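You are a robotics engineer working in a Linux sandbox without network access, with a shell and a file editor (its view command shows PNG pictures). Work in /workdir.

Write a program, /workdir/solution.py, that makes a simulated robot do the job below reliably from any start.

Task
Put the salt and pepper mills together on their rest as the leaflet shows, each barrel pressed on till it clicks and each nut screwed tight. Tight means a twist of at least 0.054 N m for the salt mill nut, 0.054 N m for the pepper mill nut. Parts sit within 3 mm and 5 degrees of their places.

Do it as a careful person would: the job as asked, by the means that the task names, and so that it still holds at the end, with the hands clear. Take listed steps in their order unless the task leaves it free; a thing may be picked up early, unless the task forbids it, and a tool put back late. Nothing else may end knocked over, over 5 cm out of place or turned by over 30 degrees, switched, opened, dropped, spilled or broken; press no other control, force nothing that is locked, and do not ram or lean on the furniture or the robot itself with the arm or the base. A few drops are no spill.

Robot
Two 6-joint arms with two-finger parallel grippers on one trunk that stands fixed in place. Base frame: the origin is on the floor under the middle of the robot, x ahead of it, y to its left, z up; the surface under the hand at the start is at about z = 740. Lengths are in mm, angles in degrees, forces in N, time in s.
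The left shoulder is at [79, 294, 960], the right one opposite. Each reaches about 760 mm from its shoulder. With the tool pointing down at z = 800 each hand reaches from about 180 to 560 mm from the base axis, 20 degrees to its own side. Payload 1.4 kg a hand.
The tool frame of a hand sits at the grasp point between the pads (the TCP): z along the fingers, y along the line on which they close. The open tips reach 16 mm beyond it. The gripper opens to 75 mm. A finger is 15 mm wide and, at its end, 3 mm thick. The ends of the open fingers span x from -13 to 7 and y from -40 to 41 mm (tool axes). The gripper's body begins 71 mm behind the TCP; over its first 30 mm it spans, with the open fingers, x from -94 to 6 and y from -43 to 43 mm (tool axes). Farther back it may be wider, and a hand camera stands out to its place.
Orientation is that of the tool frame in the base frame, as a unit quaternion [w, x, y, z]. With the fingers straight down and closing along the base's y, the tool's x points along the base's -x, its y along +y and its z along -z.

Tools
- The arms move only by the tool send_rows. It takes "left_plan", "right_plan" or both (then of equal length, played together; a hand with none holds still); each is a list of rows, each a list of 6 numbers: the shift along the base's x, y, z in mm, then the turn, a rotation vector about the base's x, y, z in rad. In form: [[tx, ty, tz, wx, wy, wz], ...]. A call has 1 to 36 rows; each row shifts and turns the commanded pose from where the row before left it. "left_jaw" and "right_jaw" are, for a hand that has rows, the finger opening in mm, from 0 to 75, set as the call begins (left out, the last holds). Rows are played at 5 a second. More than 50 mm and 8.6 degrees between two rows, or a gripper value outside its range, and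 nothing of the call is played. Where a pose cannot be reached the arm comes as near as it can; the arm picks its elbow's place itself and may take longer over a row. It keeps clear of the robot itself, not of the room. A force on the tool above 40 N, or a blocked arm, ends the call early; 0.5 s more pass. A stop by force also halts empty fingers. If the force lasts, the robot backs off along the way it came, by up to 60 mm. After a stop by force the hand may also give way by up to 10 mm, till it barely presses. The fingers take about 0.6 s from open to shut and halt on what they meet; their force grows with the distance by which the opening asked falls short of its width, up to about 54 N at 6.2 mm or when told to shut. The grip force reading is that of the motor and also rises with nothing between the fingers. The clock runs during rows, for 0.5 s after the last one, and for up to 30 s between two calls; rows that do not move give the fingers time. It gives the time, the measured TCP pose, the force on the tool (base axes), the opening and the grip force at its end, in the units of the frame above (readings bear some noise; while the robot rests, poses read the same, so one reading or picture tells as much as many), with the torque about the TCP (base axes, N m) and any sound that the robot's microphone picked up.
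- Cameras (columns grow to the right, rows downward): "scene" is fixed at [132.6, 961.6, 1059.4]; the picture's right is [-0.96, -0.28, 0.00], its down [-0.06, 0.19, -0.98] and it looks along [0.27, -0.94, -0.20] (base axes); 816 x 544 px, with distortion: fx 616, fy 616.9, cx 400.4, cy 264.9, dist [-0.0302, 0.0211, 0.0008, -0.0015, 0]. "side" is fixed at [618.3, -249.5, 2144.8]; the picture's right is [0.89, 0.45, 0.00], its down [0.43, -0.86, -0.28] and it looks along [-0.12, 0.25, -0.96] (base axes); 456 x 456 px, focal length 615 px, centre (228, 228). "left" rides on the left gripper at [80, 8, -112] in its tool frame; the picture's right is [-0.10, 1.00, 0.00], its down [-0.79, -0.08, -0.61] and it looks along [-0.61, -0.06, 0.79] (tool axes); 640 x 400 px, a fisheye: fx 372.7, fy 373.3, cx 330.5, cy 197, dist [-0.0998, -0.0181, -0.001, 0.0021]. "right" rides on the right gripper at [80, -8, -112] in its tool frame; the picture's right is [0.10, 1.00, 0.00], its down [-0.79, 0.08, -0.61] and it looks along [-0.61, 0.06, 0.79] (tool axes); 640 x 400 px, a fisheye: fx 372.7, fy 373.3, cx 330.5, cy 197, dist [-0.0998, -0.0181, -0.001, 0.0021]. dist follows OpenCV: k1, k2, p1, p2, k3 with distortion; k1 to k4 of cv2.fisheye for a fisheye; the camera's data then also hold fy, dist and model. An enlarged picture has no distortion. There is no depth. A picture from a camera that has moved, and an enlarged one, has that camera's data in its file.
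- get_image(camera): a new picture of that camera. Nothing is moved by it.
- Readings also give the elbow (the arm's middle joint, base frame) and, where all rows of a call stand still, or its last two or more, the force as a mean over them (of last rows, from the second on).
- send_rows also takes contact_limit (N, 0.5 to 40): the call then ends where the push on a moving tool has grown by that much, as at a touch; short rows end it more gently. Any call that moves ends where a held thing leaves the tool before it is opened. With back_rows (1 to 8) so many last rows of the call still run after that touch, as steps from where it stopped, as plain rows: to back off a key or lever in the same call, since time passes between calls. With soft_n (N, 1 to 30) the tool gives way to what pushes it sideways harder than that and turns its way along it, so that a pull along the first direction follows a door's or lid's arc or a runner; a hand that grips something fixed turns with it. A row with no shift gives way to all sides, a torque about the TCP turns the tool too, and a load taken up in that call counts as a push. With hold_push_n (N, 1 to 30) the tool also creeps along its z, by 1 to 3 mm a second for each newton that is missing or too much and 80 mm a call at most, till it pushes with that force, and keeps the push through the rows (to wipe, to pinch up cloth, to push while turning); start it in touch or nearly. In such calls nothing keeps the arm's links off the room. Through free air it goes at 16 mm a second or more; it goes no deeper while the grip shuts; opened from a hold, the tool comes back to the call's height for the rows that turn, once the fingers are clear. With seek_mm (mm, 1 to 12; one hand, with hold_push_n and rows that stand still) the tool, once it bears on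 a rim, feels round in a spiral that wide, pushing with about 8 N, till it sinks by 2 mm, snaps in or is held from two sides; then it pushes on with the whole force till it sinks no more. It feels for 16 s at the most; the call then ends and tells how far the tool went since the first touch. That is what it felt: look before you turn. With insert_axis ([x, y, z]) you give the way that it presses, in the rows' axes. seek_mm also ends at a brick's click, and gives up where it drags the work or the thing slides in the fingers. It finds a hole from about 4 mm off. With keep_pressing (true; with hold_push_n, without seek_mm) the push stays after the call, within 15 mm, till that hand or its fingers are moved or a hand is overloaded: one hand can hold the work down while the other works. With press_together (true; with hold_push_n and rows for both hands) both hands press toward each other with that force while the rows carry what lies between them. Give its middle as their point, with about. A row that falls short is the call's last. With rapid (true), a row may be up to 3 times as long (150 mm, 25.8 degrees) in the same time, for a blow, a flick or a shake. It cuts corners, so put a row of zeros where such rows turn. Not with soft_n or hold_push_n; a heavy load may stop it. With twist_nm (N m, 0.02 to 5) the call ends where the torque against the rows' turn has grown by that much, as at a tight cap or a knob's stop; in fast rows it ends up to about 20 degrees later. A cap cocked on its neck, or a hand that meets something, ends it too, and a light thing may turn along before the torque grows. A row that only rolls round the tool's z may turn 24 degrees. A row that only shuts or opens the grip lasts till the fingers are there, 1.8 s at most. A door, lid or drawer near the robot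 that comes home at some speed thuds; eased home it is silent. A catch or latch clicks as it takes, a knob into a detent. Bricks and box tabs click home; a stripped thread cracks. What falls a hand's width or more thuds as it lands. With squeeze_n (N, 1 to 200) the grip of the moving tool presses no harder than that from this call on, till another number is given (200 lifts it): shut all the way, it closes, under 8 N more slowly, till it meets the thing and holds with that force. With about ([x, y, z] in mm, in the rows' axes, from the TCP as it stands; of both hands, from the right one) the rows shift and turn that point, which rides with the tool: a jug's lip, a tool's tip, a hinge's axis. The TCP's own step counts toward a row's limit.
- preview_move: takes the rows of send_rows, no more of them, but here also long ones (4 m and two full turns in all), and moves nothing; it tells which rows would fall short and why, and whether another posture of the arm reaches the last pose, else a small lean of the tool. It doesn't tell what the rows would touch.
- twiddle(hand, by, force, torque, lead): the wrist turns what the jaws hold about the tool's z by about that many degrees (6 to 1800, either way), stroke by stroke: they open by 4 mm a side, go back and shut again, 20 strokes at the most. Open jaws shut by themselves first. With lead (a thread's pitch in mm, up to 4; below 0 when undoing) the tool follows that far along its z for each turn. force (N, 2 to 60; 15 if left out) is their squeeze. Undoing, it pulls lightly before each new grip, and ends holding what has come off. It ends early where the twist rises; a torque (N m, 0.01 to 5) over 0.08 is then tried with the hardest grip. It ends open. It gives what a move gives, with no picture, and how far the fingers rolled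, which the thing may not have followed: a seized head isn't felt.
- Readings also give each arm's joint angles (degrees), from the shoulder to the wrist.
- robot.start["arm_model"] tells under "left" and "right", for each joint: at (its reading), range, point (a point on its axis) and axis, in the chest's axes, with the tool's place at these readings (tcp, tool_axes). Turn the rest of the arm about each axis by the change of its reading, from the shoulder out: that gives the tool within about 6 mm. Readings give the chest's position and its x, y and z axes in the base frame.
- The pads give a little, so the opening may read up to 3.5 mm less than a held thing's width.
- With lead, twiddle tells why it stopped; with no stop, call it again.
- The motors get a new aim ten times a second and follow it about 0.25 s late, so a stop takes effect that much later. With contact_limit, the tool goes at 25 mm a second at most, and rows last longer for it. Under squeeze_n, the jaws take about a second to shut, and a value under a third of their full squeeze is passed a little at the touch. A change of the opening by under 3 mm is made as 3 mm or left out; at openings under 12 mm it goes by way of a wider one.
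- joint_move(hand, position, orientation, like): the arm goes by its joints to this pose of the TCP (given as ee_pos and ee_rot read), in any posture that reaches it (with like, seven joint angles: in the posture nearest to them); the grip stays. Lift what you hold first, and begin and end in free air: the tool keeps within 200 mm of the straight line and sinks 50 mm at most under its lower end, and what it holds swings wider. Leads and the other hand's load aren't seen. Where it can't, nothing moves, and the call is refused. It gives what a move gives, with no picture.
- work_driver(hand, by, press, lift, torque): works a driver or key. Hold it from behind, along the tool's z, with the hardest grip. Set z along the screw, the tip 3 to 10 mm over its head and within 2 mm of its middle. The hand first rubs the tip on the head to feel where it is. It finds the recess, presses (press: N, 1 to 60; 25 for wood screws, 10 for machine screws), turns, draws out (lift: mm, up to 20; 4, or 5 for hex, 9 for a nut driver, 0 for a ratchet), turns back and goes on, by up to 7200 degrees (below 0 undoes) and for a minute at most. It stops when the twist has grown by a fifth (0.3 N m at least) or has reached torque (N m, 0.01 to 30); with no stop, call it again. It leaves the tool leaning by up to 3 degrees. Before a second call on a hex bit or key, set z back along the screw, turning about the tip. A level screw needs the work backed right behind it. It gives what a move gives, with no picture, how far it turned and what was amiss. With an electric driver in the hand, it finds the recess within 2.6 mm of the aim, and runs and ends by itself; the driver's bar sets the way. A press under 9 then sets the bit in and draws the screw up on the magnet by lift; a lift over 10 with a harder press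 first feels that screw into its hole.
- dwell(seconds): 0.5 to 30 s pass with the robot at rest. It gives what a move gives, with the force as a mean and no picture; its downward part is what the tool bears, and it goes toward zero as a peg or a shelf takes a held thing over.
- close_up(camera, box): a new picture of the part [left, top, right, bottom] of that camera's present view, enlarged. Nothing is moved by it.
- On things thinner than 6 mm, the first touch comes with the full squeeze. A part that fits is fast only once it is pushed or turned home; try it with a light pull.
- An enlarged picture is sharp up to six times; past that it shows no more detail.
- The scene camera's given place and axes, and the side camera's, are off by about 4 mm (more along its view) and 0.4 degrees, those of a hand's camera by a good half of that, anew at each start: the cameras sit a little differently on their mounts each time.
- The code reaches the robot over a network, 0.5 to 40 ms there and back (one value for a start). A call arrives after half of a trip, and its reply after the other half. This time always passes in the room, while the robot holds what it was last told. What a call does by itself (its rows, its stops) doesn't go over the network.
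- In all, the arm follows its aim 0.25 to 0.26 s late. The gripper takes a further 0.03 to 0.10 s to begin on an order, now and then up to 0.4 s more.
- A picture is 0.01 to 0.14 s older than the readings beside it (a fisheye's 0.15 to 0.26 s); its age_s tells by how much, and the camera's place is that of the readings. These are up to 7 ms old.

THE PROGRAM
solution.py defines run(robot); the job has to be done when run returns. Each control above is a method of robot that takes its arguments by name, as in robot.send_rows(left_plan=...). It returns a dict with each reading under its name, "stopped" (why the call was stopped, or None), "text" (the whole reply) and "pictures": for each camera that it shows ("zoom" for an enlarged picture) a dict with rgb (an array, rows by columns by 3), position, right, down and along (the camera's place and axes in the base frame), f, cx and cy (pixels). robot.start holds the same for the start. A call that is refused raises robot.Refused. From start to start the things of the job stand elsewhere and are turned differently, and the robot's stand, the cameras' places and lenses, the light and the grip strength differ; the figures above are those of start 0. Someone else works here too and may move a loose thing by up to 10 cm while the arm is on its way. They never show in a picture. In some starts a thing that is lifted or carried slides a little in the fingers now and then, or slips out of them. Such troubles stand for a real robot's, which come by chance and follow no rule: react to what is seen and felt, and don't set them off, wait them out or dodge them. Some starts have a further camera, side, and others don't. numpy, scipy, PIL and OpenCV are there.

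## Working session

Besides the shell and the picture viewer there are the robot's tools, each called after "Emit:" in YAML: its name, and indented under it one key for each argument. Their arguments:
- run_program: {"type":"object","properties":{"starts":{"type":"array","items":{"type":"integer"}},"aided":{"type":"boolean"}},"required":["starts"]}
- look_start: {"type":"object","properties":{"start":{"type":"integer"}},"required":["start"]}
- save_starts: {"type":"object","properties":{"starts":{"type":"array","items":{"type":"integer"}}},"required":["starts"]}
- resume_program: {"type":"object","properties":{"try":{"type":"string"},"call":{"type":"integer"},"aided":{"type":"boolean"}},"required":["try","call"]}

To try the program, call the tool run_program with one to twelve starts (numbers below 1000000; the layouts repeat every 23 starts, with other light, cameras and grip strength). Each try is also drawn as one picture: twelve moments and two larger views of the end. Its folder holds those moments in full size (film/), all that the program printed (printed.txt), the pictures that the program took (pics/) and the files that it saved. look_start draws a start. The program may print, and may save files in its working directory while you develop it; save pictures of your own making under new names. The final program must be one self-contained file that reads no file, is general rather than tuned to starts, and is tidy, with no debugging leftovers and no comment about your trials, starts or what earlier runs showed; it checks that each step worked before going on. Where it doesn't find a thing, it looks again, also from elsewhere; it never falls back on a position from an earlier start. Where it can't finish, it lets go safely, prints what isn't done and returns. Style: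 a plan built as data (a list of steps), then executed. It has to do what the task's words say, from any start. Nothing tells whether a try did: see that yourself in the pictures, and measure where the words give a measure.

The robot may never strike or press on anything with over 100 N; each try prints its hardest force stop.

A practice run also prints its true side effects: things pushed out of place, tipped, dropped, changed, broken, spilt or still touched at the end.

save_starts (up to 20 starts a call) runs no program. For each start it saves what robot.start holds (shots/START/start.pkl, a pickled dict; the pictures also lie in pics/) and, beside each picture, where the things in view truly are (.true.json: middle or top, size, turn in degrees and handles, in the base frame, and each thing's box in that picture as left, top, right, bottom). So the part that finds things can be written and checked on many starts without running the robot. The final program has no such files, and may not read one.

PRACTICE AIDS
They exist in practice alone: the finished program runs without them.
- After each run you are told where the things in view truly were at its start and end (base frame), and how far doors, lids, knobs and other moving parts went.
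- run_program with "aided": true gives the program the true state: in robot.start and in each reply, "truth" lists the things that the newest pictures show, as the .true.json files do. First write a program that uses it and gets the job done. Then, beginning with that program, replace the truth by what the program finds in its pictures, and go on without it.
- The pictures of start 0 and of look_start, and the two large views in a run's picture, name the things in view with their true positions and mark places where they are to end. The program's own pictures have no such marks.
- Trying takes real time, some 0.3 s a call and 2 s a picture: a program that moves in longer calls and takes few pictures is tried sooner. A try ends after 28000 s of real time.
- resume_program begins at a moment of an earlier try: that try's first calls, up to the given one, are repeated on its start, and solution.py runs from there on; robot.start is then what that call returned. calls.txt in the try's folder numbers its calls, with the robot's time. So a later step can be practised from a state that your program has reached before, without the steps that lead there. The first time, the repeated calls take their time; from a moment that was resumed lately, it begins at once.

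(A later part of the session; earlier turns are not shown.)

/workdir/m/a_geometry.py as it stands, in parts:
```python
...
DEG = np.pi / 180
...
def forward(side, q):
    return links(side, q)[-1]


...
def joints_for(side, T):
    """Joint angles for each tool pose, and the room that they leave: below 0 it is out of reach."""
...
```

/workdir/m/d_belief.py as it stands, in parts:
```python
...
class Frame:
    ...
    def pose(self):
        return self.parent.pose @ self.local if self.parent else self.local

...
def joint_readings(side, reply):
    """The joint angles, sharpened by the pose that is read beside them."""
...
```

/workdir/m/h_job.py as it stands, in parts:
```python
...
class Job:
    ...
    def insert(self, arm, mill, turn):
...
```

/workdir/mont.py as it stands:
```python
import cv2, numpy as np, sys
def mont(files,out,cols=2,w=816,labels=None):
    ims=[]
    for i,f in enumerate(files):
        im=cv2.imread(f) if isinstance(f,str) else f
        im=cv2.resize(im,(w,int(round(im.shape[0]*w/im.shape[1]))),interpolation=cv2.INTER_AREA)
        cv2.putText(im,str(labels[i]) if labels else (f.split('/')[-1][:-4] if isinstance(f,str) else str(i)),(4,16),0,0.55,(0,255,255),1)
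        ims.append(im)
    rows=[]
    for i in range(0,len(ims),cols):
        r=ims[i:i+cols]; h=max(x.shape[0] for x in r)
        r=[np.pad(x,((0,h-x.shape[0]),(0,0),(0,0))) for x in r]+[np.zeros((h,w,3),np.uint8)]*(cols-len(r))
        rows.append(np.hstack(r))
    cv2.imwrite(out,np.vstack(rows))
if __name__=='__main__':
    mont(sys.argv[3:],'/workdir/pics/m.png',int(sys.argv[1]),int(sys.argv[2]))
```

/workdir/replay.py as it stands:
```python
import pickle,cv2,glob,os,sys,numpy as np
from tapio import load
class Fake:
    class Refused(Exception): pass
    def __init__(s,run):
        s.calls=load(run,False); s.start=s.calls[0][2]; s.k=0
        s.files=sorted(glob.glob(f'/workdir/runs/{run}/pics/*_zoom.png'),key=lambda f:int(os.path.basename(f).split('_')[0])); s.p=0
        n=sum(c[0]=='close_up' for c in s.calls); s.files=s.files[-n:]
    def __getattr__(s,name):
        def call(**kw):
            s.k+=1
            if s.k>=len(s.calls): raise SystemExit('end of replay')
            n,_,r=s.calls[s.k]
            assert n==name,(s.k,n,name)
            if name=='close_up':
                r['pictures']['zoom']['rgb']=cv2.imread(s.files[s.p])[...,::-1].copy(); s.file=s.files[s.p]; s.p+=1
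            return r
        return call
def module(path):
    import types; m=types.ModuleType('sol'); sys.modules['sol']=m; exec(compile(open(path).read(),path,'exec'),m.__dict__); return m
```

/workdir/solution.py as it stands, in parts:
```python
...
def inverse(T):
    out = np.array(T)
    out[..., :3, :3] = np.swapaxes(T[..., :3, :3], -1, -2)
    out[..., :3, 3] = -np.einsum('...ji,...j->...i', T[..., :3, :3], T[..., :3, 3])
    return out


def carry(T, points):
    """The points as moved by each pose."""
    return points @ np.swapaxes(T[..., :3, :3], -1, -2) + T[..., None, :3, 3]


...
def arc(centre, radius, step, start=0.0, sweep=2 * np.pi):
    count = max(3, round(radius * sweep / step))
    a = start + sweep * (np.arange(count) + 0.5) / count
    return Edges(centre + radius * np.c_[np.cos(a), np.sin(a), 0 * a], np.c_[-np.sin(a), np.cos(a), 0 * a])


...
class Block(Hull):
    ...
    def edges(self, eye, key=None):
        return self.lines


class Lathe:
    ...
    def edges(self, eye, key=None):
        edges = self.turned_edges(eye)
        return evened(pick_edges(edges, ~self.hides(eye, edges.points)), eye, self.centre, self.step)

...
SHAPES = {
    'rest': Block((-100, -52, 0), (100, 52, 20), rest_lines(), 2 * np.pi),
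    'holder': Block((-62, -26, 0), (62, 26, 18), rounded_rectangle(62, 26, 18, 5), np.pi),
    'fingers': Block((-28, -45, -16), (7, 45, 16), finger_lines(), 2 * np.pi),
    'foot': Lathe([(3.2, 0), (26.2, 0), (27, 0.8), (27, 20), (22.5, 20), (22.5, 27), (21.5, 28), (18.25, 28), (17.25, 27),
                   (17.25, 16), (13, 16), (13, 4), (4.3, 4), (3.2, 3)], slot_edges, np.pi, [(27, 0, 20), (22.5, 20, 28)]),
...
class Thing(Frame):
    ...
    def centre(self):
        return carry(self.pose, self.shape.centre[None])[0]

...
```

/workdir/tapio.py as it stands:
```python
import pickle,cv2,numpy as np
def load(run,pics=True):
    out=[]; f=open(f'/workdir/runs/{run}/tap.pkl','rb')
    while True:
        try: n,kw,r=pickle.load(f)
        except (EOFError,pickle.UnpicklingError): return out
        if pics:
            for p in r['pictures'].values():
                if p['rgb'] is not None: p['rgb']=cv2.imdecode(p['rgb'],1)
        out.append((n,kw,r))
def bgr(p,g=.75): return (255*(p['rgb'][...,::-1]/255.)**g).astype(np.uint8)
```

```bash
cd /workdir; sed -n '/===== 3/,$p' runs/017_start0/log.txt | cut -c1-170 | grep "lower\|line_up\|met"; sed -n '/===== 3/,$p' runs/017_start10/log.txt | cut -c1-150 | grep -v "^  File\|^    [a-z~]\|  key" | head -170
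```

```text
[109] line_up miss [-2.  -0.6 -2.2] turn [-0.4  0.1  0.2]
[117] line_up miss [ 0.1 -0.7 -1.3] turn [-0.1  0.  -0.2]
[120]   lower 11.5 miss [0.4 0.4 2.3] F [0.5 0.4 0. ] trim [ 0.1 -0.5  0.1 -0.2 -0.1 -0.1]
[121]   lower 9.0 miss [0.6 0.4 2.8] F [1.4 0.8 0.8] trim [ 0.1 -0.6  0.3 -0.4 -0.   0. ]
[122]   lower 9.0 miss [0.5 0.4 2.9] F [ 0.7  0.4 -0.8] trim [ 0.1 -0.5  0.2 -0.2  0.   0.1]
[123]   lower 6.5 miss [0.8 0.1 5. ] F [-0.8 -0.8  1.3] trim [ 0.1 -0.4  0.2 -0.1 -0.  -0. ]
[123] met 11.541940728840927
    raise Trouble(f'the {part.kind} is held up {met:.0f} mm above its seat')
[94] ===== 3 fit the salt mill's foot clock 106 real 127 cpu 33
[94] PLAN foot at [ 471.7 -452.5  754. ] right pitch 21 bearing 210 pick 0.0 total 0.1 stops 0
[96] v55 r see foot 0.68 s2 n535 d[-0.7 -1.3  0.2  0.1  0.1] 
[98] v56 r see foot 0.71 s1 n507 d[ 0.  -0.4  0.1  0.1  0.1] 
[107] grip foot 53.1 force [-0.6 -0.1  0.1] pads on part [-0.9  0.4 17. ]
[109] v57 r see foot 0.73 s0 n459 d[ 0.  -0.   0.4  0.1  0.1] 
[111] v58 r see rest 0.76 s4 n144 d[ 0.4 -1.  -0.6 -0.2  0.2] 
[111] v58 r see foot 0.69 s0 n467 d[-0.2 -0.2  0.2 -0.1  0. ] 
[113] v59 r see foot 0.70 s1 n457 d[-0.2 -0.2  0.2 -0.1  0.1] 
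[113] v59 r see rest 0.77 s3 n218 d[-0.1 -0.1  0.4  0.   0.1] 
[113] line_up miss [-0.1  0.2  0.3] turn [0.1 0.1 0. ]
[114]   lower 11.5 miss [-1.3 -0.3 -0.2] F [0.8 0.6 0. ] trim [ 0.2  0.4 -0.  -0.2 -0.1 -0. ]
[115]   lower 9.0 miss [-0.9 -0.2 -0.4] F [-0.1  1.1  0.8] trim [ 0.2  0.4 -0.1 -0.2  0.1  0. ]
[116]   lower 9.0 miss [-0.9 -0.2 -0.4] F [-0.4 -1.2  0. ] trim [ 0.3  0.3 -0.1 -0.3  0.1  0. ]
[117]   lower 9.0 miss [-1.2 -0.3 -1.4] F [-0.3 -0.1 -0.6] trim [ 0.3  0.3 -0.1 -0.4  0.2  0.1]
[118]   lower 9.0 miss [-1.7 -0.5 -1.4] F [ 0.3 -0.5  0.5] trim [ 0.3  0.2 -0.3 -0.1  0.3  0.1]
[119]   lower 9.0 miss [-1.6 -0.5 -0.9] F [ 0.6 -0.5 -0.3] trim [ 0.3  0.1 -0.5  0.1  0.3  0.1]
[120]   lower 6.5 miss [-0.5  0.   1.5] F [0.2 0.6 0.1] trim [ 0.3  0.1 -0.6  0.2  0.3  0.1]
[121]   lower 4.0 miss [0.5 0.5 1.4] F [-0.4  0.1  0. ] trim [ 0.3  0.2 -0.6  0.   0.4  0.2]
[122]   lower 1.5 miss [0.4 0.4 2.9] F [-2.9 -0.1  3.2] trim [ 0.3  0.2 -0.6  0.   0.4  0.2]
[123]   lower -1.0 miss [0.  0.1 2.2] F [-1.3 -2.1  2.1] trim [ 0.3  0.2 -0.6  0.   0.4  0.2]
[124]   lower -3.5 miss [0.4 0.8 3.4] F [-1.  -1.5  6. ] trim [ 0.3  0.2 -0.6  0.   0.4  0.2]
[125]   lower -6.0 miss [0.5 0.9 5.7] F [-1.8 -2.   7.5] trim [ 0.3  0.2 -0.6  0.   0.4  0.2]
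[125] met -0.3232262794140297
[129] v60 r see rest 0.72 s2 n219 d[-0.1  0.   0.1 -0.1  0.2] 
[129] v60 r see foot 0.63 s1 n447 d[0.1 0.6 0.5 0.  0.3] 
[129] SEATED salt foot [0.1 0.4 0.6] tilt 0.3
[130] ===== 4 fit the pepper mill's foot clock 145 real 157 cpu 35
[130] PLAN foot at [436.4 -12.8 753.9] right pitch 21 bearing 340 pick 0.1 total 0.1 stops 0
[132] v61 r see foot 0.64 s1 n563 d[0.8 0.4 0.4 0.3 0. ] 
[134] v62 r see foot 0.64 s4 n529 d[-0.7  0.7 -0.5  0.2  0.2] 
[139] grip foot 52.8 force [0.4 0.3 1. ] pads on part [-0.5  0.3 17. ]
[141] v63 r see foot 0.66 s2 n464 d[ 0.1  0.1  0.7  0.  -0.2] 
[143] v64 r see rest 0.78 s12 n132 d[-0.2 -1.1 -1.1 -0.3  0.2] 
[143] v64 r see foot 0.62 s0 n458 d[-0.1 -0.   0.2  0.  -0.1] 
[145] v65 r see foot 0.60 s1 n457 d[-0.3 -0.   0.2 -0.  -0. ] 
[145] v65 r see rest 0.83 s3 n137 d[-0.1  0.   0.1 -0.3  0.2] 
[145] line_up miss [-0.5  0.4  0.3] turn [0.2 0.2 0.1]
[147]   lower 11.5 miss [ 0.2 -0.4 -0.2] F [ 0.6  1.  -0.4] trim [-0.1  0.4  0.  -0.4  0.2  0.1]
[148]   lower 9.0 miss [ 0.3 -1.4  0.2] F [-0.3  0.3 -0.2] trim [ 0.   0.3  0.1 -0.4  0.4  0.2]
[149]   lower 9.0 miss [-0.4 -0.8 -0.6] F [-0.5 -1.  -0.9] trim [ 0.1  0.4 -0.  -0.4  0.4  0.1]
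[150]   lower 9.0 miss [-0.9 -0.4 -0.9] F [-0.2  0.  -0.2] trim [ 0.2  0.4 -0.1 -0.2  0.3  0. ]
[151]   lower 9.0 miss [-0.9 -0.7 -0.7] F [-0.9  0.2 -0.4] trim [ 0.1  0.4 -0.3 -0.1  0.2 -0.1]
[152]   lower 9.0 miss [-0.6 -0.5 -0.1] F [-1.  -0.8  0.1] trim [ 0.1  0.5 -0.4  0.   0.2 -0.1]
[153]   lower 6.5 miss [-0.4 -0.4 -0.2] F [0.  0.6 0.7] trim [ 0.1  0.5 -0.4 -0.   0.2 -0. ]
[154]   lower 4.0 miss [0.6 0.2 1.1] F [ 0.9 -0.7  0.3] trim [ 0.1  0.5 -0.4 -0.   0.2 -0. ]
[155]   lower 1.5 miss [0.9 0.3 1. ] F [0.3 0.8 1.1] trim [ 0.1  0.5 -0.4 -0.   0.2 -0. ]
[156]   lower -1.0 miss [1.2 0.4 1.5] F [-1.  -1.   1.9] trim [ 0.1  0.5 -0.4 -0.   0.2 -0. ]
[157]   lower -3.5 miss [1.3 0.4 3.9] F [-0.7 -0.1  2.3] trim [ 0.1  0.5 -0.4 -0.   0.2 -0. ]
[158]   lower -6.0 miss [1.2 0.4 6.3] F [-1.  -0.8  5.6] trim [ 0.1  0.5 -0.4 -0.   0.2 -0. ]
[158] met 0.28279977654244703
[162] v66 r see rest 0.77 s1 n150 d[ 0.1 -0.   0.1  0.1 -0. ] 
[162] v66 r see foot 0.68 s0 n456 d[0.2 0.1 0.5 0.1 0.3] 
[162] SEATED pepper foot [0.2 0.1 0.5] tilt 0.2
[163] ===== 5 fit the salt mill's shaft clock 179 real 186 cpu 37
[163] PLAN shaft at [ 564.  -402.9  828. ] right pitch 27 bearing 200 pick 0.1 total 0.2 stops 0
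[165] v67 r see shaft 0.72 s3 n395 d[ 0.5  0.1 -0.2 -0.   0.2] 
[167] v68 r see shaft 0.69 s4 n376 d[ 0.4 -0.2 -0.3  0.1  0.2] 
[176] grip shaft 5.6 force [ 0.6 -0.2 -0.2] pads on part [-0.3 -1.1 74.9]
[178] v69 r see shaft 0.47 s12 n241 d[-1.4 -0.   1.4  0.2 -2.6] MOVED
[180] v70 r see rest 0.97 s2 n223 d[-0.8 -0.8 -0.  -0.1  0.2] 
[180] v70 r see shaft 0.52 s3 n180 d[-0.3 -0.2 -0.1 -1.1  0.9] 
[182] v71 r see rest 0.86 s3 n166 d[-0.7  0.2  0.2 -0.   0.1] 
[182] v71 r see shaft 0.47 s2 n179 d[-0.5 -0.6  0.5 -0.3  0.2] 
[182] v71 r see foot 0.54 s1 n388 d[-0.3 -0.1  0.3 -0.2  0. ] 
[182] line_up miss [ 1.  -0.5  1.8] turn [-0.6 -0.3  0.6]
[189]   lower 32.5 miss [ 0.9 -0.9  1.8] F [-0.6 -0.3 -0.5] trim [-0.  -0.  -0.2 -0.3  0.1  0.2]
[190]   lower 30.0 miss [ 0.9 -0.9  1.6] F [ 0.2 -0.2 -0.2] trim [-0.  -0.1 -0.1 -0.3 -0.2  0.1]
[191]   lower 30.0 miss [-0.5  0.3  0.6] F [ 1.6  0.5 -0.2] trim [-0.  -0.2  0.1 -0.4 -0.4  0. ]
[192]   lower 27.5 miss [0.  0.8 1. ] F [ 0.8  0.9 -0.3] trim [-0.  -0.1  0.1 -0.5 -0.3  0. ]
[193]   lower 25.0 miss [-0.2  0.5  0.1] F [-1.1  0.4 -0.3] trim [-0.  -0.   0.1 -0.5 -0.2  0.1]
[194]   lower 22.5 miss [-0.  -0.2  0.4] F [-0.4  0.  -0.1] trim [-0.  -0.   0.1 -0.5 -0.2  0.1]
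[195]   lower 20.0 miss [-0.9 -0.5  0.8] F [-0.9  0.7  0.2] trim [-0.  -0.   0.1 -0.5 -0.2  0.1]
[196]   lower 17.5 miss [-0.3 -0.1  0.8] F [ 0.   0.6 -1.3] trim [-0.  -0.   0.1 -0.5 -0.2  0.1]
[197]   lower 15.0 miss [-0.6 -0.1  0.5] F [-1.  -0.3 -0.4] trim [-0.  -0.   0.1 -0.5 -0.2  0.1]
[198]   lower 12.5 miss [-0.1  0.2  0.8] F [-0.2 -0.2 -0.6] trim [-0.  -0.   0.1 -0.5 -0.2  0.1]
[199]   lower 11.0 miss [-0.   0.6  0.8] F [-0.7  0.2  0.2] trim [-0.  -0.   0.1 -0.5 -0.2  0.1]
[199] met None
[200] v72 r see rest 0.80 s3 n177 d[-0.2 -0.6 -0.1 -0.3 -0. ] 
[200] v72 r see shaft 0.48 s3 n164 d[-0.5 -0.5  0.7  0.3 -0.3] 
[200] v72 r see foot 0.54 s2 n411 d[ 0.3  0.3 -0.2  0.2  0. ] 
[200] line_up miss [-0.1  0.8  1.2] turn [ 0.7 -0.3  0.4]
[207]   lower 8.5 miss [0.2 0.3 2.2] F [ 0.8  0.5 -0.3] trim [ 0.1 -0.2 -0.1 -0.1  0.1  0. ]
[208]   lower 6.0 miss [0.3 0.2 1.8] F [-0.1  0.2 -0.4] trim [ 0.  -0.2 -0.1 -0.2 -0.  -0. ]
[209]   lower 3.5 miss [-0.2 -0.3  1.5] F [ 0.3  0.5 -0.9] trim [-0.1 -0.1 -0.  -0.2 -0.1 -0.1]
[210]   lower 1.0 miss [0.6 0.1 1.6] F [-1.1 -0.8  0.9] trim [-0.1  0.  -0.1 -0.2 -0.2 -0.1]
[211]   lower -1.5 miss [0.9 0.2 3.7] F [-1.4 -0.8  6.5] trim [-0.1  0.  -0.1 -0.2 -0.2 -0.1]
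[212]   lower -4.0 miss [2.6 1.4 6. ] F [-3.3 -0.1  6.9] trim [-0.1  0.  -0.1 -0.2 -0.2 -0.1]
[212] met 2.067725083151572
[216] v73 r see rest 0.92 s3 n270 d[-0.6 -0.6  0.1 -0.   0.3] 
[216] v73 r see shaft 0.49 s4 n388 d[-0.2 -0.8  1.   1.  -0.8] 
[216] SEATED salt shaft [-0.  -0.   1.5] tilt 1.0
[217] ===== 6 fit the pepper mill's shaft clock 230 real 230 cpu 39
[217] PLAN shaft at [ 598.6 -345.4  827.6] right pitch 27 bearing 270 pick 0.0 total 0.1 stops 0
[219] v74 r see shaft 0.66 s6 n392 d[-2.  -0.4  0.4  0.1  0.1] 
[221] v75 r see shaft 0.63 s5 n390 d[ 0.9 -0.6  0.4  0.1 -0.3] 
[228] grip shaft 5.6 force [-1.1  0.2 -0.2] pads on part [-0.6  0.4 74.9]
[230] v76 r see shaft 0.65 s6 n167 d[-1.8  0.8  0.   0.5  0.7] 
[232] v77 r see shaft 0.66 s13 n173 d[-0.2 -0.5  0.4 -0.1 -0. ] 
[234] v78 r see rest 0.93 s8 n90 d[ 0.3 -0.5  0.2  0.4  0.3] 
[234] v78 r see shaft 0.66 s13 n167 d[-0.1 -0.5  0.2 -0.6  0.2] 
[234] v78 r see foot 0.73 s3 n393 d[-0.5 -0.4  0.4  0.3  0.1] 
[234] line_up miss [-0.6  1.   2.3] turn [-0.   0.1  1.4]
[241]   lower 32.5 miss [-0.  -1.2  1.7] F [0.7 0.2 0.1] trim [-0.3 -0.4 -0.2 -0.4 -0.1 -0.3]
[242]   lower 30.0 miss [ 1.1 -0.5  3.9] F [-1.2 -0.6 -0.3] trim [-0.2 -0.3 -0.1 -0.5 -0.2 -0.3]
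[243]   lower 30.0 miss [ 0.9 -0.2  2.7] F [ 0.2 -0.4 -1.4] trim [-0.2 -0.2 -0.1 -0.4 -0.2 -0.4]
[244]   lower 30.0 miss [ 0.7 -0.2  2.3] F [-0.1  0.8 -1.1] trim [-0.1 -0.2 -0.2 -0.3 -0.2 -0.3]
[245]   lower 30.0 miss [ 0.6 -0.3  1.9] F [ 0.1 -0.2 -1. ] trim [-0.1 -0.1 -0.2 -0.2 -0.2 -0.2]
[246]   lower 27.5 miss [-1.6 -0.5  0.7] F [ 0.6 -0.3 -1.1] trim [-0.   0.  -0.3 -0.  -0.2 -0.1]
[247]   lower 25.0 miss [-0.4  0.   1.5] F [0.9 0.3 0. ] trim [-0.   0.  -0.3 -0.  -0.2 -0.1]
[248]   lower 22.5 miss [-0.7 -0.1  1.5] F [-0.1  0.1 -0.3] trim [-0.   0.  -0.3 -0.  -0.2 -0.1]
[249]   lower 20.0 miss [-1.1 -0.3  1.4] F [ 0.8 -1.1 -0.6] trim [-0.   0.  -0.3 -0.  -0.2 -0.1]
[250]   lower 17.5 miss [-1.2 -0.4  1.4] F [ 0.3 -0.4 -0.7] trim [-0.   0.  -0.3 -0.  -0.2 -0.1]
[251]   lower 15.0 miss [-0.6  0.2  2. ] F [ 0.1  0.  -1.1] trim [-0.   0.  -0.3 -0.  -0.2 -0.1]
[252]   lower 12.5 miss [-0.6  0.1  1.5] F [0.5 1.  0.6] trim [-0.   0.  -0.3 -0.  -0.2 -0.1]
[253]   lower 11.0 miss [0.  0.4 1.8] F [-0.4 -0.3 -0.6] trim [-0.   0.  -0.3 -0.  -0.2 -0.1]
[253] met None
[254] v79 r see rest 0.89 s1 n121 d[-0.2  0.  -0.1  0.2  0.1] 
[254] v79 r see shaft 0.71 s5 n136 d[-2.6 -3.7  4.1 -3.7  2.6] MOVED
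[254] v79 r see foot 0.71 s0 n422 d[-0.2 -0.3  0.3 -0.1 -0. ] 
[254] line_up miss [-2.2 -3.1  5.8] turn [-3.7  2.7  1.3]
[262] v80 r see rest 0.88 s1 n123 d[-0.1  0.1 -0.3  0.2  0. ] 
[262] v80 r see shaft 0.63 s0 n124 d[ 0.  -0.2  0.2 -0.  -0.2] 
[262] v80 r see foot 0.69 s16 n405 d[-0.1  0.7  0.1 -0.   0. ] 
[262] line_up miss [-1.6 -1.3 -0.6] turn [-0.1  0.2  0.1]
[270] v81 r see rest 0.87 s3 n124 d[ 0.3 -0.  -0.3  0.2  0. ] 
[270] v81 r see shaft 0.65 s0 n125 d[-0.1 -0.3  0.2  0.  -0.1] 
[270] v81 r see foot 0.70 s2 n401 d[ 0.   0.4  1.1 -2.1  1.9] MOVED
[270] line_up miss [-1.2 -1.6  0.1] turn [-0.2  0.  -0.2]
[276]   lower 8.5 miss [ 0.4 -0.2  1. ] F [-1.7 -0.8 -0.3] trim [-0.4  0.  -0.9 -3.2 -1.8 -0.1]
[277]   lower 6.0 miss [2.3 1.5 3.6] F [-1.7 -1.4  1. ] trim [-0.2 -0.  -0.8 -3.2 -1.6 -0. ]
[278]   lower 6.0 miss [2.7 1.9 3.5] F [-0.7 -1.3  0.6] trim [-0.1 -0.1 -0.8 -2.9 -1.3 -0. ]
[279]   lower 6.0 miss [2.2 2.7 3.6] F [-2.2 -2.   0.6] trim [ 0.1 -0.2 -0.7 -2.5 -0.9 -0. ]
[280]   lower 6.0 miss [2.2 2.7 3.7] F [ 1.3 -0.2  0.6] trim [ 0.1 -0.3 -0.7 -2.1 -0.7 -0.1]
[281]   lower 6.0 miss [2.1 2.7 3.5] F [ 0.2 -1.3  0.9] trim [ 0.1 -0.3 -0.8 -1.6 -0.4 -0.1]
[282]   lower 3.5 miss [2.2 2.4 5.7] F [-1.   0.2  1.5] trim [ 0.1 -0.4 -0.8 -1.2 -0.3 -0.2]
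[282] met 9.216609629620052
[282] Traceback (most recent call last):
           ~~~~~~~~~~~^^^^^^^^^^^^^^^^^^^^^^^
<run_path>.Trouble: the shaft is held up 9 mm above its seat
```

```bash
cd /workdir; cat > t_fr.py <<'EOF'
import sys; sys.path.insert(0,'m')
from d_belief import *
from tapio import load
def series(run,side):
    C=load(run,False); q=joint_readings(side,C[0][2]); T=forward(side,q); out=[(0,q,q,1,np.array([q]))]
    for k,(n,kw,r) in enumerate(C):
        if n=='send_rows' and f'{side}_plan' in kw:
            path=[]
            for row in kw[f'{side}_plan']:
                T=pose(T[:3,3]+row[:3],cv2.Rodrigues(np.array(row[3:],float))[0]@T[:3,:3]); path.append(joints_for(side,T)[0])
            q=joint_readings(side,r); out.append((k,path[-1],q,len(path),np.array(path)))
            if r['stopped']: T=forward(side,q)
    return out
if __name__=='__main__':
    np.set_printoptions(precision=2,suppress=True,linewidth=200)
    S=series(sys.argv[1],sys.argv[2])
    for a,b in zip(S,S[1:]):
        if int(sys.argv[3])<=b[0]<=int(sys.argv[4]):
            print(f'{b[0]:3d} n{b[3]:2d} ',' | '.join(f'{dc:6.2f}{dq:6.2f} e{e:5.2f}' for dc,dq,e in zip((b[1]-a[1])/DEG,(b[2]-a[2])/DEG,(b[1]-b[2])/DEG)))
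EOF
python3 t_fr.py 017_start10 right 179 210; echo; python3 t_fr.py 017_start10 right 231 253;  echo; python3 t_fr.py 017_start0 right 106 123
```

```text
179 n16   38.77 38.44 e 0.44 | -50.89-51.53 e 0.08 |  54.61 54.19 e-0.19 |   2.17  2.50 e-0.36 |  -5.94 -5.83 e 0.08 | -14.43-14.51 e 0.01
181 n 8   -0.11  0.49 e-0.16 |   0.10  0.22 e-0.04 |   3.44  3.07 e 0.18 |  -4.40 -4.12 e-0.63 |  -0.38  0.13 e-0.43 |   0.54  0.59 e-0.03
183 n 1   -0.43 -0.67 e 0.08 |   0.03 -0.08 e 0.07 |   0.43  0.75 e-0.14 |  -0.45 -0.68 e-0.40 |  -0.52 -1.10 e 0.15 |   0.46  0.20 e 0.23
184 n 1    0.06  0.14 e-0.00 |   0.07 -0.01 e 0.15 |  -0.25 -0.06 e-0.34 |   0.17  0.07 e-0.30 |   0.45  0.54 e 0.06 |   0.21  0.22 e 0.21
185 n 1    0.08 -0.08 e 0.16 |   0.08  0.06 e 0.18 |  -0.21 -0.04 e-0.51 |   0.12 -0.00 e-0.17 |   0.19 -0.06 e 0.31 |   0.03 -0.08 e 0.32
186 n 1    0.06  0.23 e-0.02 |   0.05  0.05 e 0.18 |  -0.19 -0.12 e-0.58 |   0.12  0.00 e-0.05 |   0.16  0.02 e 0.45 |   0.09  0.06 e 0.34
187 n 1    0.04  0.04 e-0.02 |   0.02  0.29 e-0.09 |  -0.11 -0.53 e-0.15 |   0.12  0.38 e-0.31 |   0.17  0.63 e-0.01 |   0.04  0.21 e 0.17
188 n 1   -0.03 -0.05 e 0.00 |  -0.21  0.01 e-0.31 |   0.31 -0.01 e 0.18 |  -0.15  0.02 e-0.49 |  -0.31 -0.06 e-0.26 |  -0.13 -0.00 e 0.04
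189 n 1   -0.04 -0.01 e-0.02 |   0.30 -0.01 e-0.01 |   0.42  0.41 e 0.18 |  -0.72 -0.49 e-0.71 |  -0.04  0.01 e-0.31 |   0.00 -0.00 e 0.05
190 n 1   -0.02  0.01 e-0.06 |   0.23  0.30 e-0.08 |   0.62  0.48 e 0.31 |  -0.85 -0.80 e-0.76 |  -0.22 -0.01 e-0.52 |  -0.09  0.01 e-0.05
191 n 1   -0.00 -0.22 e 0.16 |  -0.06 -0.10 e-0.04 |   0.13  0.32 e 0.13 |  -0.08 -0.24 e-0.60 |  -0.23 -0.65 e-0.09 |  -0.10 -0.21 e 0.06
192 n 1   -0.15  0.01 e-0.00 |   0.35  0.23 e 0.09 |   0.45  0.45 e 0.14 |  -0.83 -0.85 e-0.58 |  -0.03 -0.05 e-0.07 |   0.02 -0.04 e 0.12
193 n 1    0.03 -0.03 e 0.05 |   0.45  0.47 e 0.07 |   0.39  0.52 e-0.00 |  -0.69 -0.92 e-0.35 |   0.13  0.01 e 0.05 |   0.05 -0.01 e 0.19
194 n 1   -0.01 -0.19 e 0.24 |   0.34  0.29 e 0.12 |   0.40  0.34 e 0.07 |  -0.75 -0.58 e-0.52 |   0.01 -0.06 e 0.12 |   0.00 -0.09 e 0.28
195 n 1    0.00  0.01 e 0.23 |   0.35  0.10 e 0.36 |   0.40  0.47 e-0.00 |  -0.75 -0.54 e-0.72 |  -0.00  0.01 e 0.11 |   0.00  0.06 e 0.22
196 n 1    0.01  0.01 e 0.23 |   0.36  0.42 e 0.31 |   0.39  0.37 e 0.02 |  -0.76 -0.87 e-0.61 |   0.01 -0.03 e 0.15 |   0.00 -0.02 e 0.25
197 n 1    0.01  0.22 e 0.02 |   0.37  0.44 e 0.24 |   0.39  0.41 e-0.00 |  -0.76 -0.79 e-0.58 |  -0.00  0.07 e 0.07 |   0.00  0.04 e 0.21
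198 n 1    0.18 -0.07 e 0.26 |   0.38  0.38 e 0.24 |   0.38  0.33 e 0.05 |  -0.77 -0.80 e-0.55 |   0.05 -0.05 e 0.17 |   0.00  0.01 e 0.20
199 n 1   -0.05  0.15 e 0.06 |   0.23  0.26 e 0.21 |   0.23  0.22 e 0.06 |  -0.46 -0.51 e-0.50 |  -0.03  0.07 e 0.07 |   0.00  0.06 e 0.14
201 n 1    0.39  0.19 e 0.26 |   0.73  0.70 e 0.24 |  -0.46 -0.11 e-0.28 |   0.25  0.09 e-0.34 |   0.72  0.39 e 0.39 |   0.50  0.40 e 0.24
202 n 1    0.17  0.00 e 0.43 |   0.06  0.50 e-0.20 |  -0.30 -0.40 e-0.18 |   0.13  0.19 e-0.40 |   0.40  0.34 e 0.45 |   0.09 -0.09 e 0.43
203 n 1    0.17  0.28 e 0.32 |  -0.34 -0.29 e-0.25 |  -0.00 -0.07 e-0.11 |  -0.00 -0.28 e-0.12 |   0.11  0.28 e 0.28 |   0.16  0.53 e 0.06
204 n 1   -0.05  0.11 e 0.16 |  -0.18 -0.26 e-0.17 |   0.06  0.11 e-0.16 |   0.17  0.00 e 0.05 |  -0.12  0.02 e 0.15 |  -0.26 -0.30 e 0.10
205 n 1   -0.14 -0.07 e 0.08 |   0.05  0.07 e-0.19 |  -0.01 -0.02 e-0.14 |   0.18  0.41 e-0.18 |  -0.13 -0.01 e 0.02 |  -0.02  0.05 e 0.03
206 n 1   -0.14 -0.10 e 0.04 |   0.01 -0.01 e-0.17 |   0.00  0.00 e-0.14 |  -0.11 -0.02 e-0.27 |  -0.13 -0.01 e-0.10 |  -0.06  0.02 e-0.05
207 n 1   -0.08 -0.03 e-0.01 |   0.39  0.14 e 0.08 |   0.37  0.03 e 0.20 |  -0.77 -0.37 e-0.67 |  -0.00 -0.09 e-0.01 |   0.00 -0.01 e-0.04
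208 n 1   -0.10  0.01 e-0.12 |   0.46  0.47 e 0.08 |   0.43  0.46 e 0.17 |  -0.85 -0.92 e-0.60 |  -0.14  0.07 e-0.22 |  -0.05  0.00 e-0.09
209 n 1   -0.07 -0.13 e-0.06 |   0.46  0.22 e 0.32 |   0.44  0.62 e-0.01 |  -0.80 -0.90 e-0.50 |  -0.05 -0.03 e-0.24 |  -0.05  0.00 e-0.14
210 n 1   -0.09  0.02 e-0.17 |   0.61  0.41 e 0.52 |   0.29  0.40 e-0.12 |  -0.80 -0.99 e-0.31 |  -0.11 -0.01 e-0.34 |  -0.04 -0.00 e-0.18

231 n15   29.73 29.70 e 0.06 | -39.35-39.57 e-0.39 |  52.57 51.52 e 0.19 | -12.29-11.40 e-0.75 | -13.30-12.82 e-0.52 | -26.79-26.62 e-0.36
233 n 7    0.25  0.13 e 0.18 |   1.10  0.74 e-0.02 |   2.13  2.15 e 0.17 |  -3.79 -3.82 e-0.73 |   0.34 -0.10 e-0.07 |   1.52  1.15 e 0.02
235 n 1   -0.01  0.16 e 0.02 |   0.03  0.15 e-0.14 |   0.59  0.43 e 0.33 |  -0.91 -0.77 e-0.86 |   0.62  0.47 e 0.08 |   1.28  1.23 e 0.06
236 n 1   -0.12 -0.21 e 0.11 |  -0.09  0.00 e-0.23 |   0.13  0.22 e 0.23 |  -0.12 -0.12 e-0.87 |   0.12 -0.12 e 0.33 |   0.05 -0.13 e 0.24
237 n 1   -0.12  0.10 e-0.11 |  -0.09 -0.01 e-0.31 |  -0.05 -0.00 e 0.18 |  -0.03 -0.00 e-0.89 |   0.14  0.35 e 0.12 |   0.14  0.28 e 0.10
238 n 1   -0.09  0.07 e-0.27 |  -0.08 -0.08 e-0.31 |  -0.05  0.18 e-0.05 |  -0.03 -0.40 e-0.52 |  -0.04  0.24 e-0.16 |  -0.08  0.23 e-0.21
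239 n 1   -0.10 -0.07 e-0.30 |  -0.04  0.01 e-0.36 |  -0.20 -0.05 e-0.19 |   0.29  0.11 e-0.34 |  -0.25 -0.35 e-0.06 |  -0.26 -0.17 e-0.30
240 n 1   -0.11 -0.20 e-0.21 |  -0.04  0.00 e-0.40 |  -0.16 -0.14 e-0.22 |   0.23  0.27 e-0.37 |  -0.14  0.03 e-0.23 |  -0.14  0.07 e-0.51
241 n 1   -0.11 -0.14 e-0.18 |   0.26 -0.03 e-0.11 |   0.32  0.07 e 0.02 |  -0.57 -0.15 e-0.79 |   0.02 -0.02 e-0.19 |   0.01 -0.17 e-0.34
242 n 1    0.07  0.10 e-0.20 |   0.33  0.06 e 0.15 |   0.37  0.11 e 0.29 |  -0.74 -0.42 e-1.10 |  -0.09  0.02 e-0.30 |  -0.06  0.05 e-0.44
243 n 1    0.14 -0.00 e-0.07 |   0.07  0.13 e 0.08 |   0.01  0.17 e 0.13 |   0.08 -0.25 e-0.77 |  -0.08 -0.20 e-0.18 |  -0.07 -0.27 e-0.24
244 n 1    0.06  0.05 e-0.06 |   0.07 -0.01 e 0.16 |  -0.02  0.14 e-0.03 |   0.09 -0.16 e-0.52 |   0.00 -0.01 e-0.17 |   0.08 -0.03 e-0.13
245 n 1    0.09  0.06 e-0.02 |   0.09  0.00 e 0.24 |  -0.06  0.10 e-0.19 |   0.12 -0.10 e-0.30 |   0.03  0.02 e-0.16 |   0.11  0.02 e-0.04
246 n 1    0.10  0.15 e-0.08 |   0.39  0.53 e 0.10 |   0.25  0.18 e-0.12 |  -0.49 -0.17 e-0.62 |   0.04  0.08 e-0.20 |   0.10  0.13 e-0.07
247 n 1    0.05 -0.03 e-0.00 |   0.28  0.30 e 0.08 |   0.33  0.15 e 0.06 |  -0.61 -0.60 e-0.63 |   0.05 -0.06 e-0.08 |   0.01 -0.02 e-0.03
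248 n 1   -0.01 -0.01 e-0.01 |   0.29  0.29 e 0.07 |   0.32  0.28 e 0.11 |  -0.61 -0.50 e-0.74 |  -0.04 -0.03 e-0.09 |   0.00  0.00 e-0.03
249 n 1   -0.00  0.02 e-0.03 |   0.29  0.26 e 0.11 |   0.32  0.39 e 0.04 |  -0.61 -0.60 e-0.75 |  -0.02 -0.00 e-0.10 |   0.00 -0.03 e 0.00
250 n 1    0.02 -0.01 e 0.00 |   0.30  0.24 e 0.16 |   0.31  0.37 e-0.02 |  -0.61 -0.63 e-0.73 |   0.00  0.00 e-0.11 |   0.00 -0.01 e 0.01
251 n 1   -0.00  0.08 e-0.08 |   0.31  0.32 e 0.15 |   0.31  0.15 e 0.13 |  -0.61 -0.54 e-0.80 |   0.00  0.01 e-0.11 |   0.00  0.03 e-0.02
252 n 1    0.03 -0.11 e 0.05 |   0.31  0.44 e 0.02 |   0.30  0.27 e 0.17 |  -0.62 -0.63 e-0.79 |   0.01 -0.01 e-0.10 |   0.01 -0.00 e-0.02
253 n 1   -0.08  0.01 e-0.04 |   0.19  0.20 e 0.01 |   0.18  0.11 e 0.24 |  -0.37 -0.40 e-0.76 |  -0.01 -0.00 e-0.10 |   0.00  0.01 e-0.02

106 n34   35.60 35.71 e-0.09 | -13.50-14.61 e 0.16 |  21.42 20.80 e 0.55 |  -5.96 -5.19 e-0.63 | -15.69-15.38 e-0.47 | -41.25-41.24 e-0.21
108 n 5   -0.13 -0.12 e-0.10 |   1.32  1.32 e 0.17 |   1.06  1.38 e 0.23 |  -2.26 -2.51 e-0.39 |  -0.12 -0.02 e-0.57 |  -0.10 -0.11 e-0.20
110 n 3   -0.20 -0.19 e-0.12 |  -0.10 -0.01 e 0.07 |  -0.23  0.00 e 0.00 |  -0.00 -0.11 e-0.28 |  -0.24 -0.49 e-0.32 |   0.03 -0.04 e-0.14
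111 n 1   -0.14 -0.09 e-0.16 |  -0.11  0.04 e-0.08 |  -0.22 -0.49 e 0.27 |   0.10  0.51 e-0.69 |   0.16 -0.01 e-0.14 |   0.08  0.00 e-0.06
112 n 1   -0.04 -0.19 e-0.01 |  -0.13 -0.12 e-0.09 |   0.16  0.31 e 0.12 |  -0.30 -0.62 e-0.37 |   0.17  0.01 e 0.01 |   0.08  0.13 e-0.11
113 n 1    0.11  0.12 e-0.02 |  -0.06  0.07 e-0.22 |  -0.06 -0.02 e 0.07 |   0.19  0.02 e-0.20 |   0.16  0.21 e-0.03 |  -0.06 -0.10 e-0.07
114 n 1    0.11  0.07 e 0.02 |  -0.10 -0.04 e-0.28 |  -0.05  0.04 e-0.03 |   0.18  0.00 e-0.03 |   0.04  0.02 e-0.01 |   0.06  0.06 e-0.07
115 n 1    0.09  0.06 e 0.06 |  -0.08 -0.04 e-0.32 |  -0.09  0.06 e-0.18 |   0.18 -0.02 e 0.17 |   0.02  0.01 e 0.00 |  -0.02  0.02 e-0.11
116 n 1    0.08  0.09 e 0.05 |  -0.05  0.04 e-0.42 |  -0.14 -0.08 e-0.23 |   0.19  0.11 e 0.25 |   0.01  0.05 e-0.04 |  -0.03  0.12 e-0.26
118 n 1    0.05  0.01 e 0.09 |  -0.11  0.01 e-0.54 |  -0.06 -0.53 e 0.24 |   0.10  0.70 e-0.36 |  -0.09 -0.07 e-0.06 |  -0.10 -0.31 e-0.05
119 n 1    0.03  0.05 e 0.08 |  -0.11 -0.04 e-0.61 |   0.35  0.05 e 0.54 |  -0.45 -0.07 e-0.73 |  -0.03 -0.04 e-0.05 |   0.20  0.09 e 0.06
120 n 1    0.00 -0.04 e 0.12 |   0.25  0.05 e-0.41 |   0.17  0.20 e 0.51 |  -0.43 -0.41 e-0.76 |  -0.00 -0.05 e 0.00 |  -0.02 -0.01 e 0.06
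121 n 1   -0.03 -0.07 e 0.16 |   0.23  0.02 e-0.20 |   0.33  0.54 e 0.30 |  -0.56 -0.81 e-0.51 |   0.02 -0.01 e 0.03 |   0.09 -0.08 e 0.23
122 n 1   -0.05  0.10 e 0.01 |   0.08  0.02 e-0.14 |  -0.08 -0.09 e 0.30 |   0.15  0.08 e-0.44 |   0.03  0.16 e-0.10 |   0.16  0.50 e-0.10
123 n 1    0.09  0.00 e 0.10 |   0.32  0.05 e 0.12 |   0.10  0.02 e 0.39 |  -0.29 -0.01 e-0.72 |  -0.04  0.02 e-0.16 |  -0.24 -0.29 e-0.05
```

```bash
cd /workdir; python3 -c "
from mont import mont
mont(['runs/017_start10/v/%03d.jpg'%k for k in (68,69,71,72,73,76,78,79)],'pics/a.png',4,500)"
```

```text
(no output)
```

View /workdir/pics/a.png

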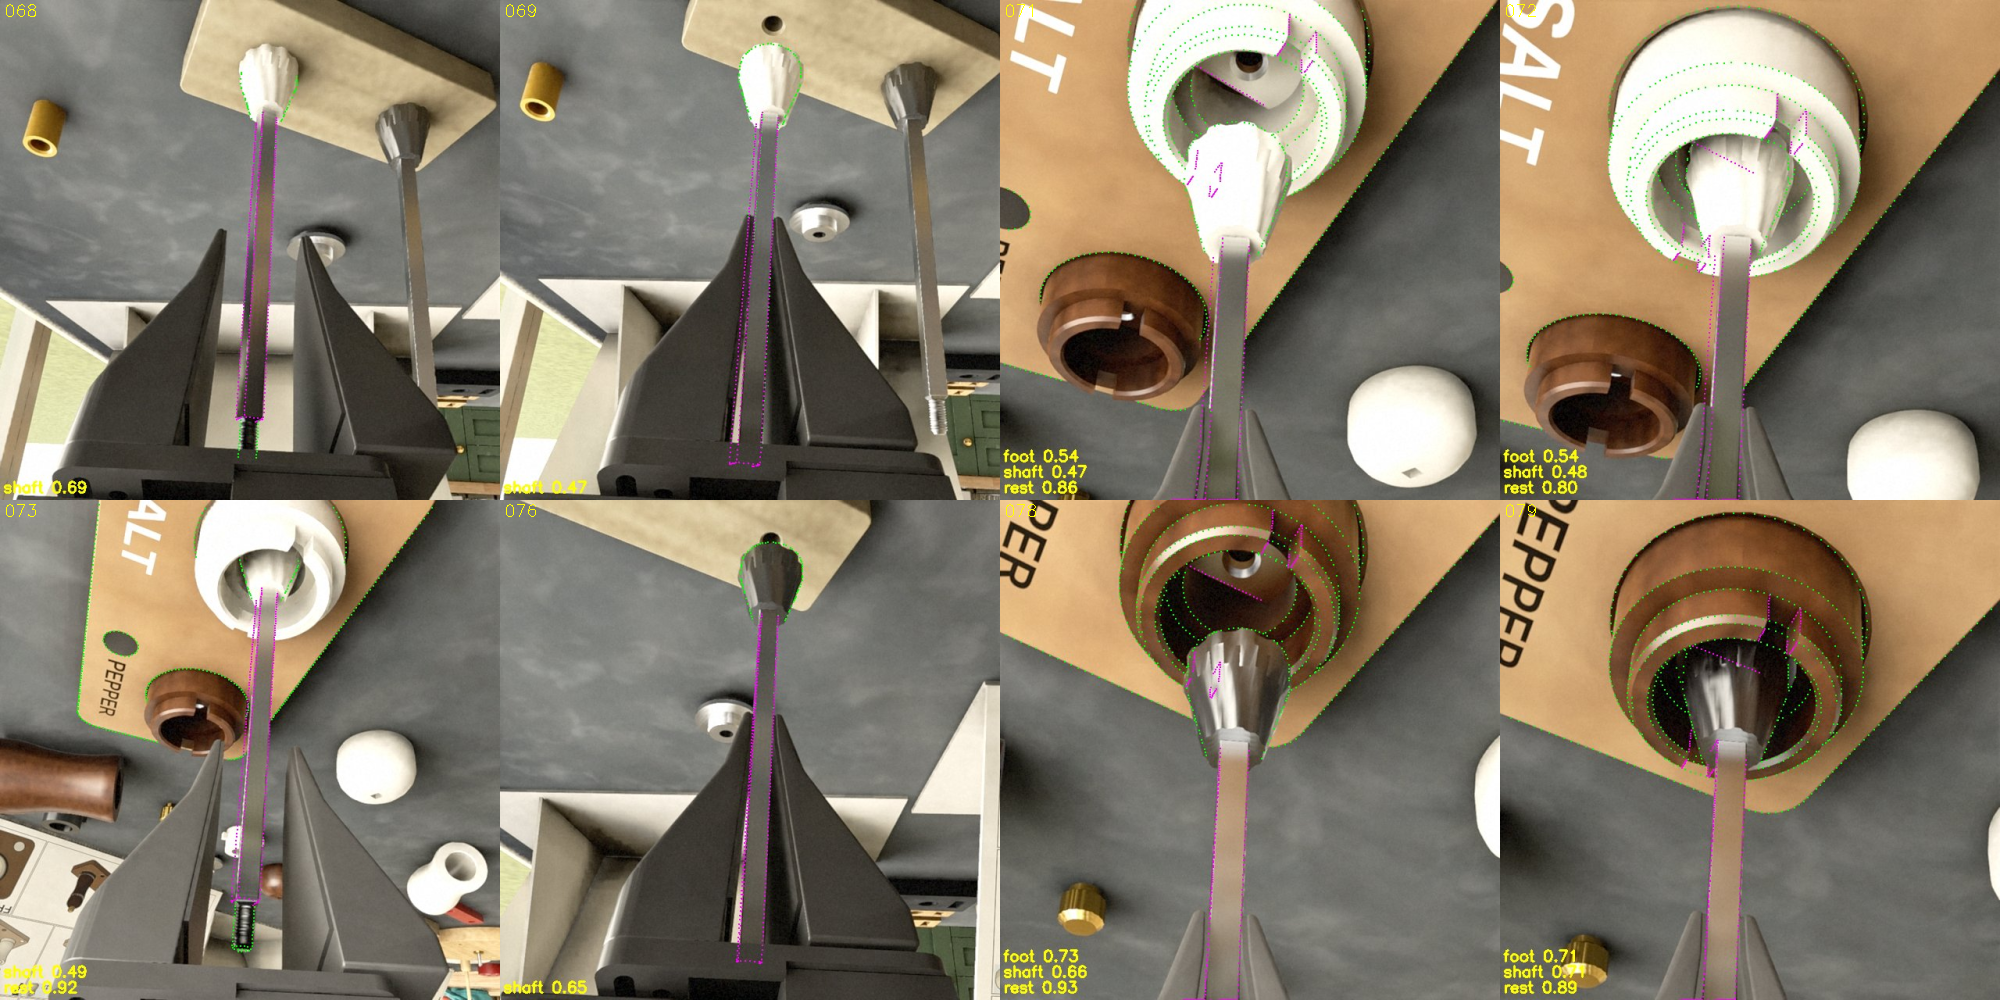

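```bash
cd /workdir; cat > t_obs.py <<'EOF'
# collect all accepted observations of runs -> obs.pkl
import sys,os,pickle,numpy as np
from replay import *
out=[]
for run in sys.argv[1:]:
    m=module(f'/workdir/runs/{run}/solution.py'); fake=Fake(run)
    os.makedirs('/tmp/rp',exist_ok=True); os.chdir('/tmp/rp')
    def note(tag,*a):
        if tag=='observe':
            arm,view,thing,F,moved=a
            out.append(dict(run=run,call=fake.k,file=fake.file,kind=thing.kind,T=F.pose,key=thing.key,support=F.support,world=arm.camera.pose@F.pose,prior=m.inverse(arm.camera.pose)@thing.pose,held=arm.held is thing,f=view.f,cx=view.centre[0]+.5,cy=view.centre[1]+.5,mount=arm.camera.local.copy(),opening=arm.opening))
    m.note=note
    try: m.run(fake)
    except SystemExit: pass
    os.chdir('/workdir')
pickle.dump(out,open('obs.pkl','wb')); print(len(out))
EOF
OMP_NUM_THREADS=1 python3 t_obs.py 017_start10; cat > t_crop.py <<'EOF'
import sys,pickle; sys.path.insert(0,'m')
from c_vision import *
from mont import mont
def crop(s,z,r,circles=(),edges=True,gamma=.7,k=3):
    T=s['T']; im=cv2.imread(s['file']); pr=lambda P:P[...,:2]/P[...,2:]*s['f']+[s['cx']-.5,s['cy']-.5]
    im=cv2.resize((255*(im/255)**gamma).astype(np.uint8),None,fx=k,fy=k,interpolation=cv2.INTER_CUBIC)
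    pts=[arc((0,0,h),rr,1.2).points for rr,h in circles]
    if edges: pts.append(SHAPES[s['kind']].edges(inverse(T)[:3,3]).points)
    for P,col in zip(pts[::-1],[(0,255,0),(0,0,255),(255,0,0),(255,0,255),(0,255,255)]):
        for u in pr(carry(T,P)): cv2.circle(im,tuple(int(round(x)) for x in u*k+(k-1)/2),1,col,-1)
    c=T[:3,3]+T[:3,2]*z; R=int(k*r*s['f']/c[2]); return cv2.getRectSubPix(im,(2*R,2*R),tuple(map(float,pr(c)*k)))
S=pickle.load(open('obs.pkl','rb'))
if __name__=='__main__':
    sel=[s for s in S if s['kind']=='shaft' and s['f']/s['T'][2,3]>3]
    print([(s['call'],round(s['f']/s['T'][2,3],1)) for s in sel])
    mont([crop(s,16,19,gamma=1.5 if s['call']<217 and s['call']>160 else .6) for s in sel[:12]],'pics/a.png',4,480,[s['call'] for s in sel])
EOF
python3 t_crop.py
```

```text
FAIL 6 fit the pepper mill's shaft Trouble('the shaft is held up 9 mm above its seat')
{'send_rows': [193, 0.0], 'close_up': [89, 0.0]}
112
[(82, np.float64(4.2)), (83, np.float64(3.5)), (165, np.float64(3.7)), (167, np.float64(3.2)), (178, np.float64(3.5)), (180, np.float64(3.5)), (182, np.float64(5.8)), (200, np.float64(5.8)), (216, np.float64(3.4)), (219, np.float64(3.7)), (221, np.float64(3.2)), (230, np.float64(3.5)), (232, np.float64(3.5)), (234, np.float64(5.8)), (254, np.float64(6.0)), (262, np.float64(5.9)), (270, np.float64(5.9))]
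```

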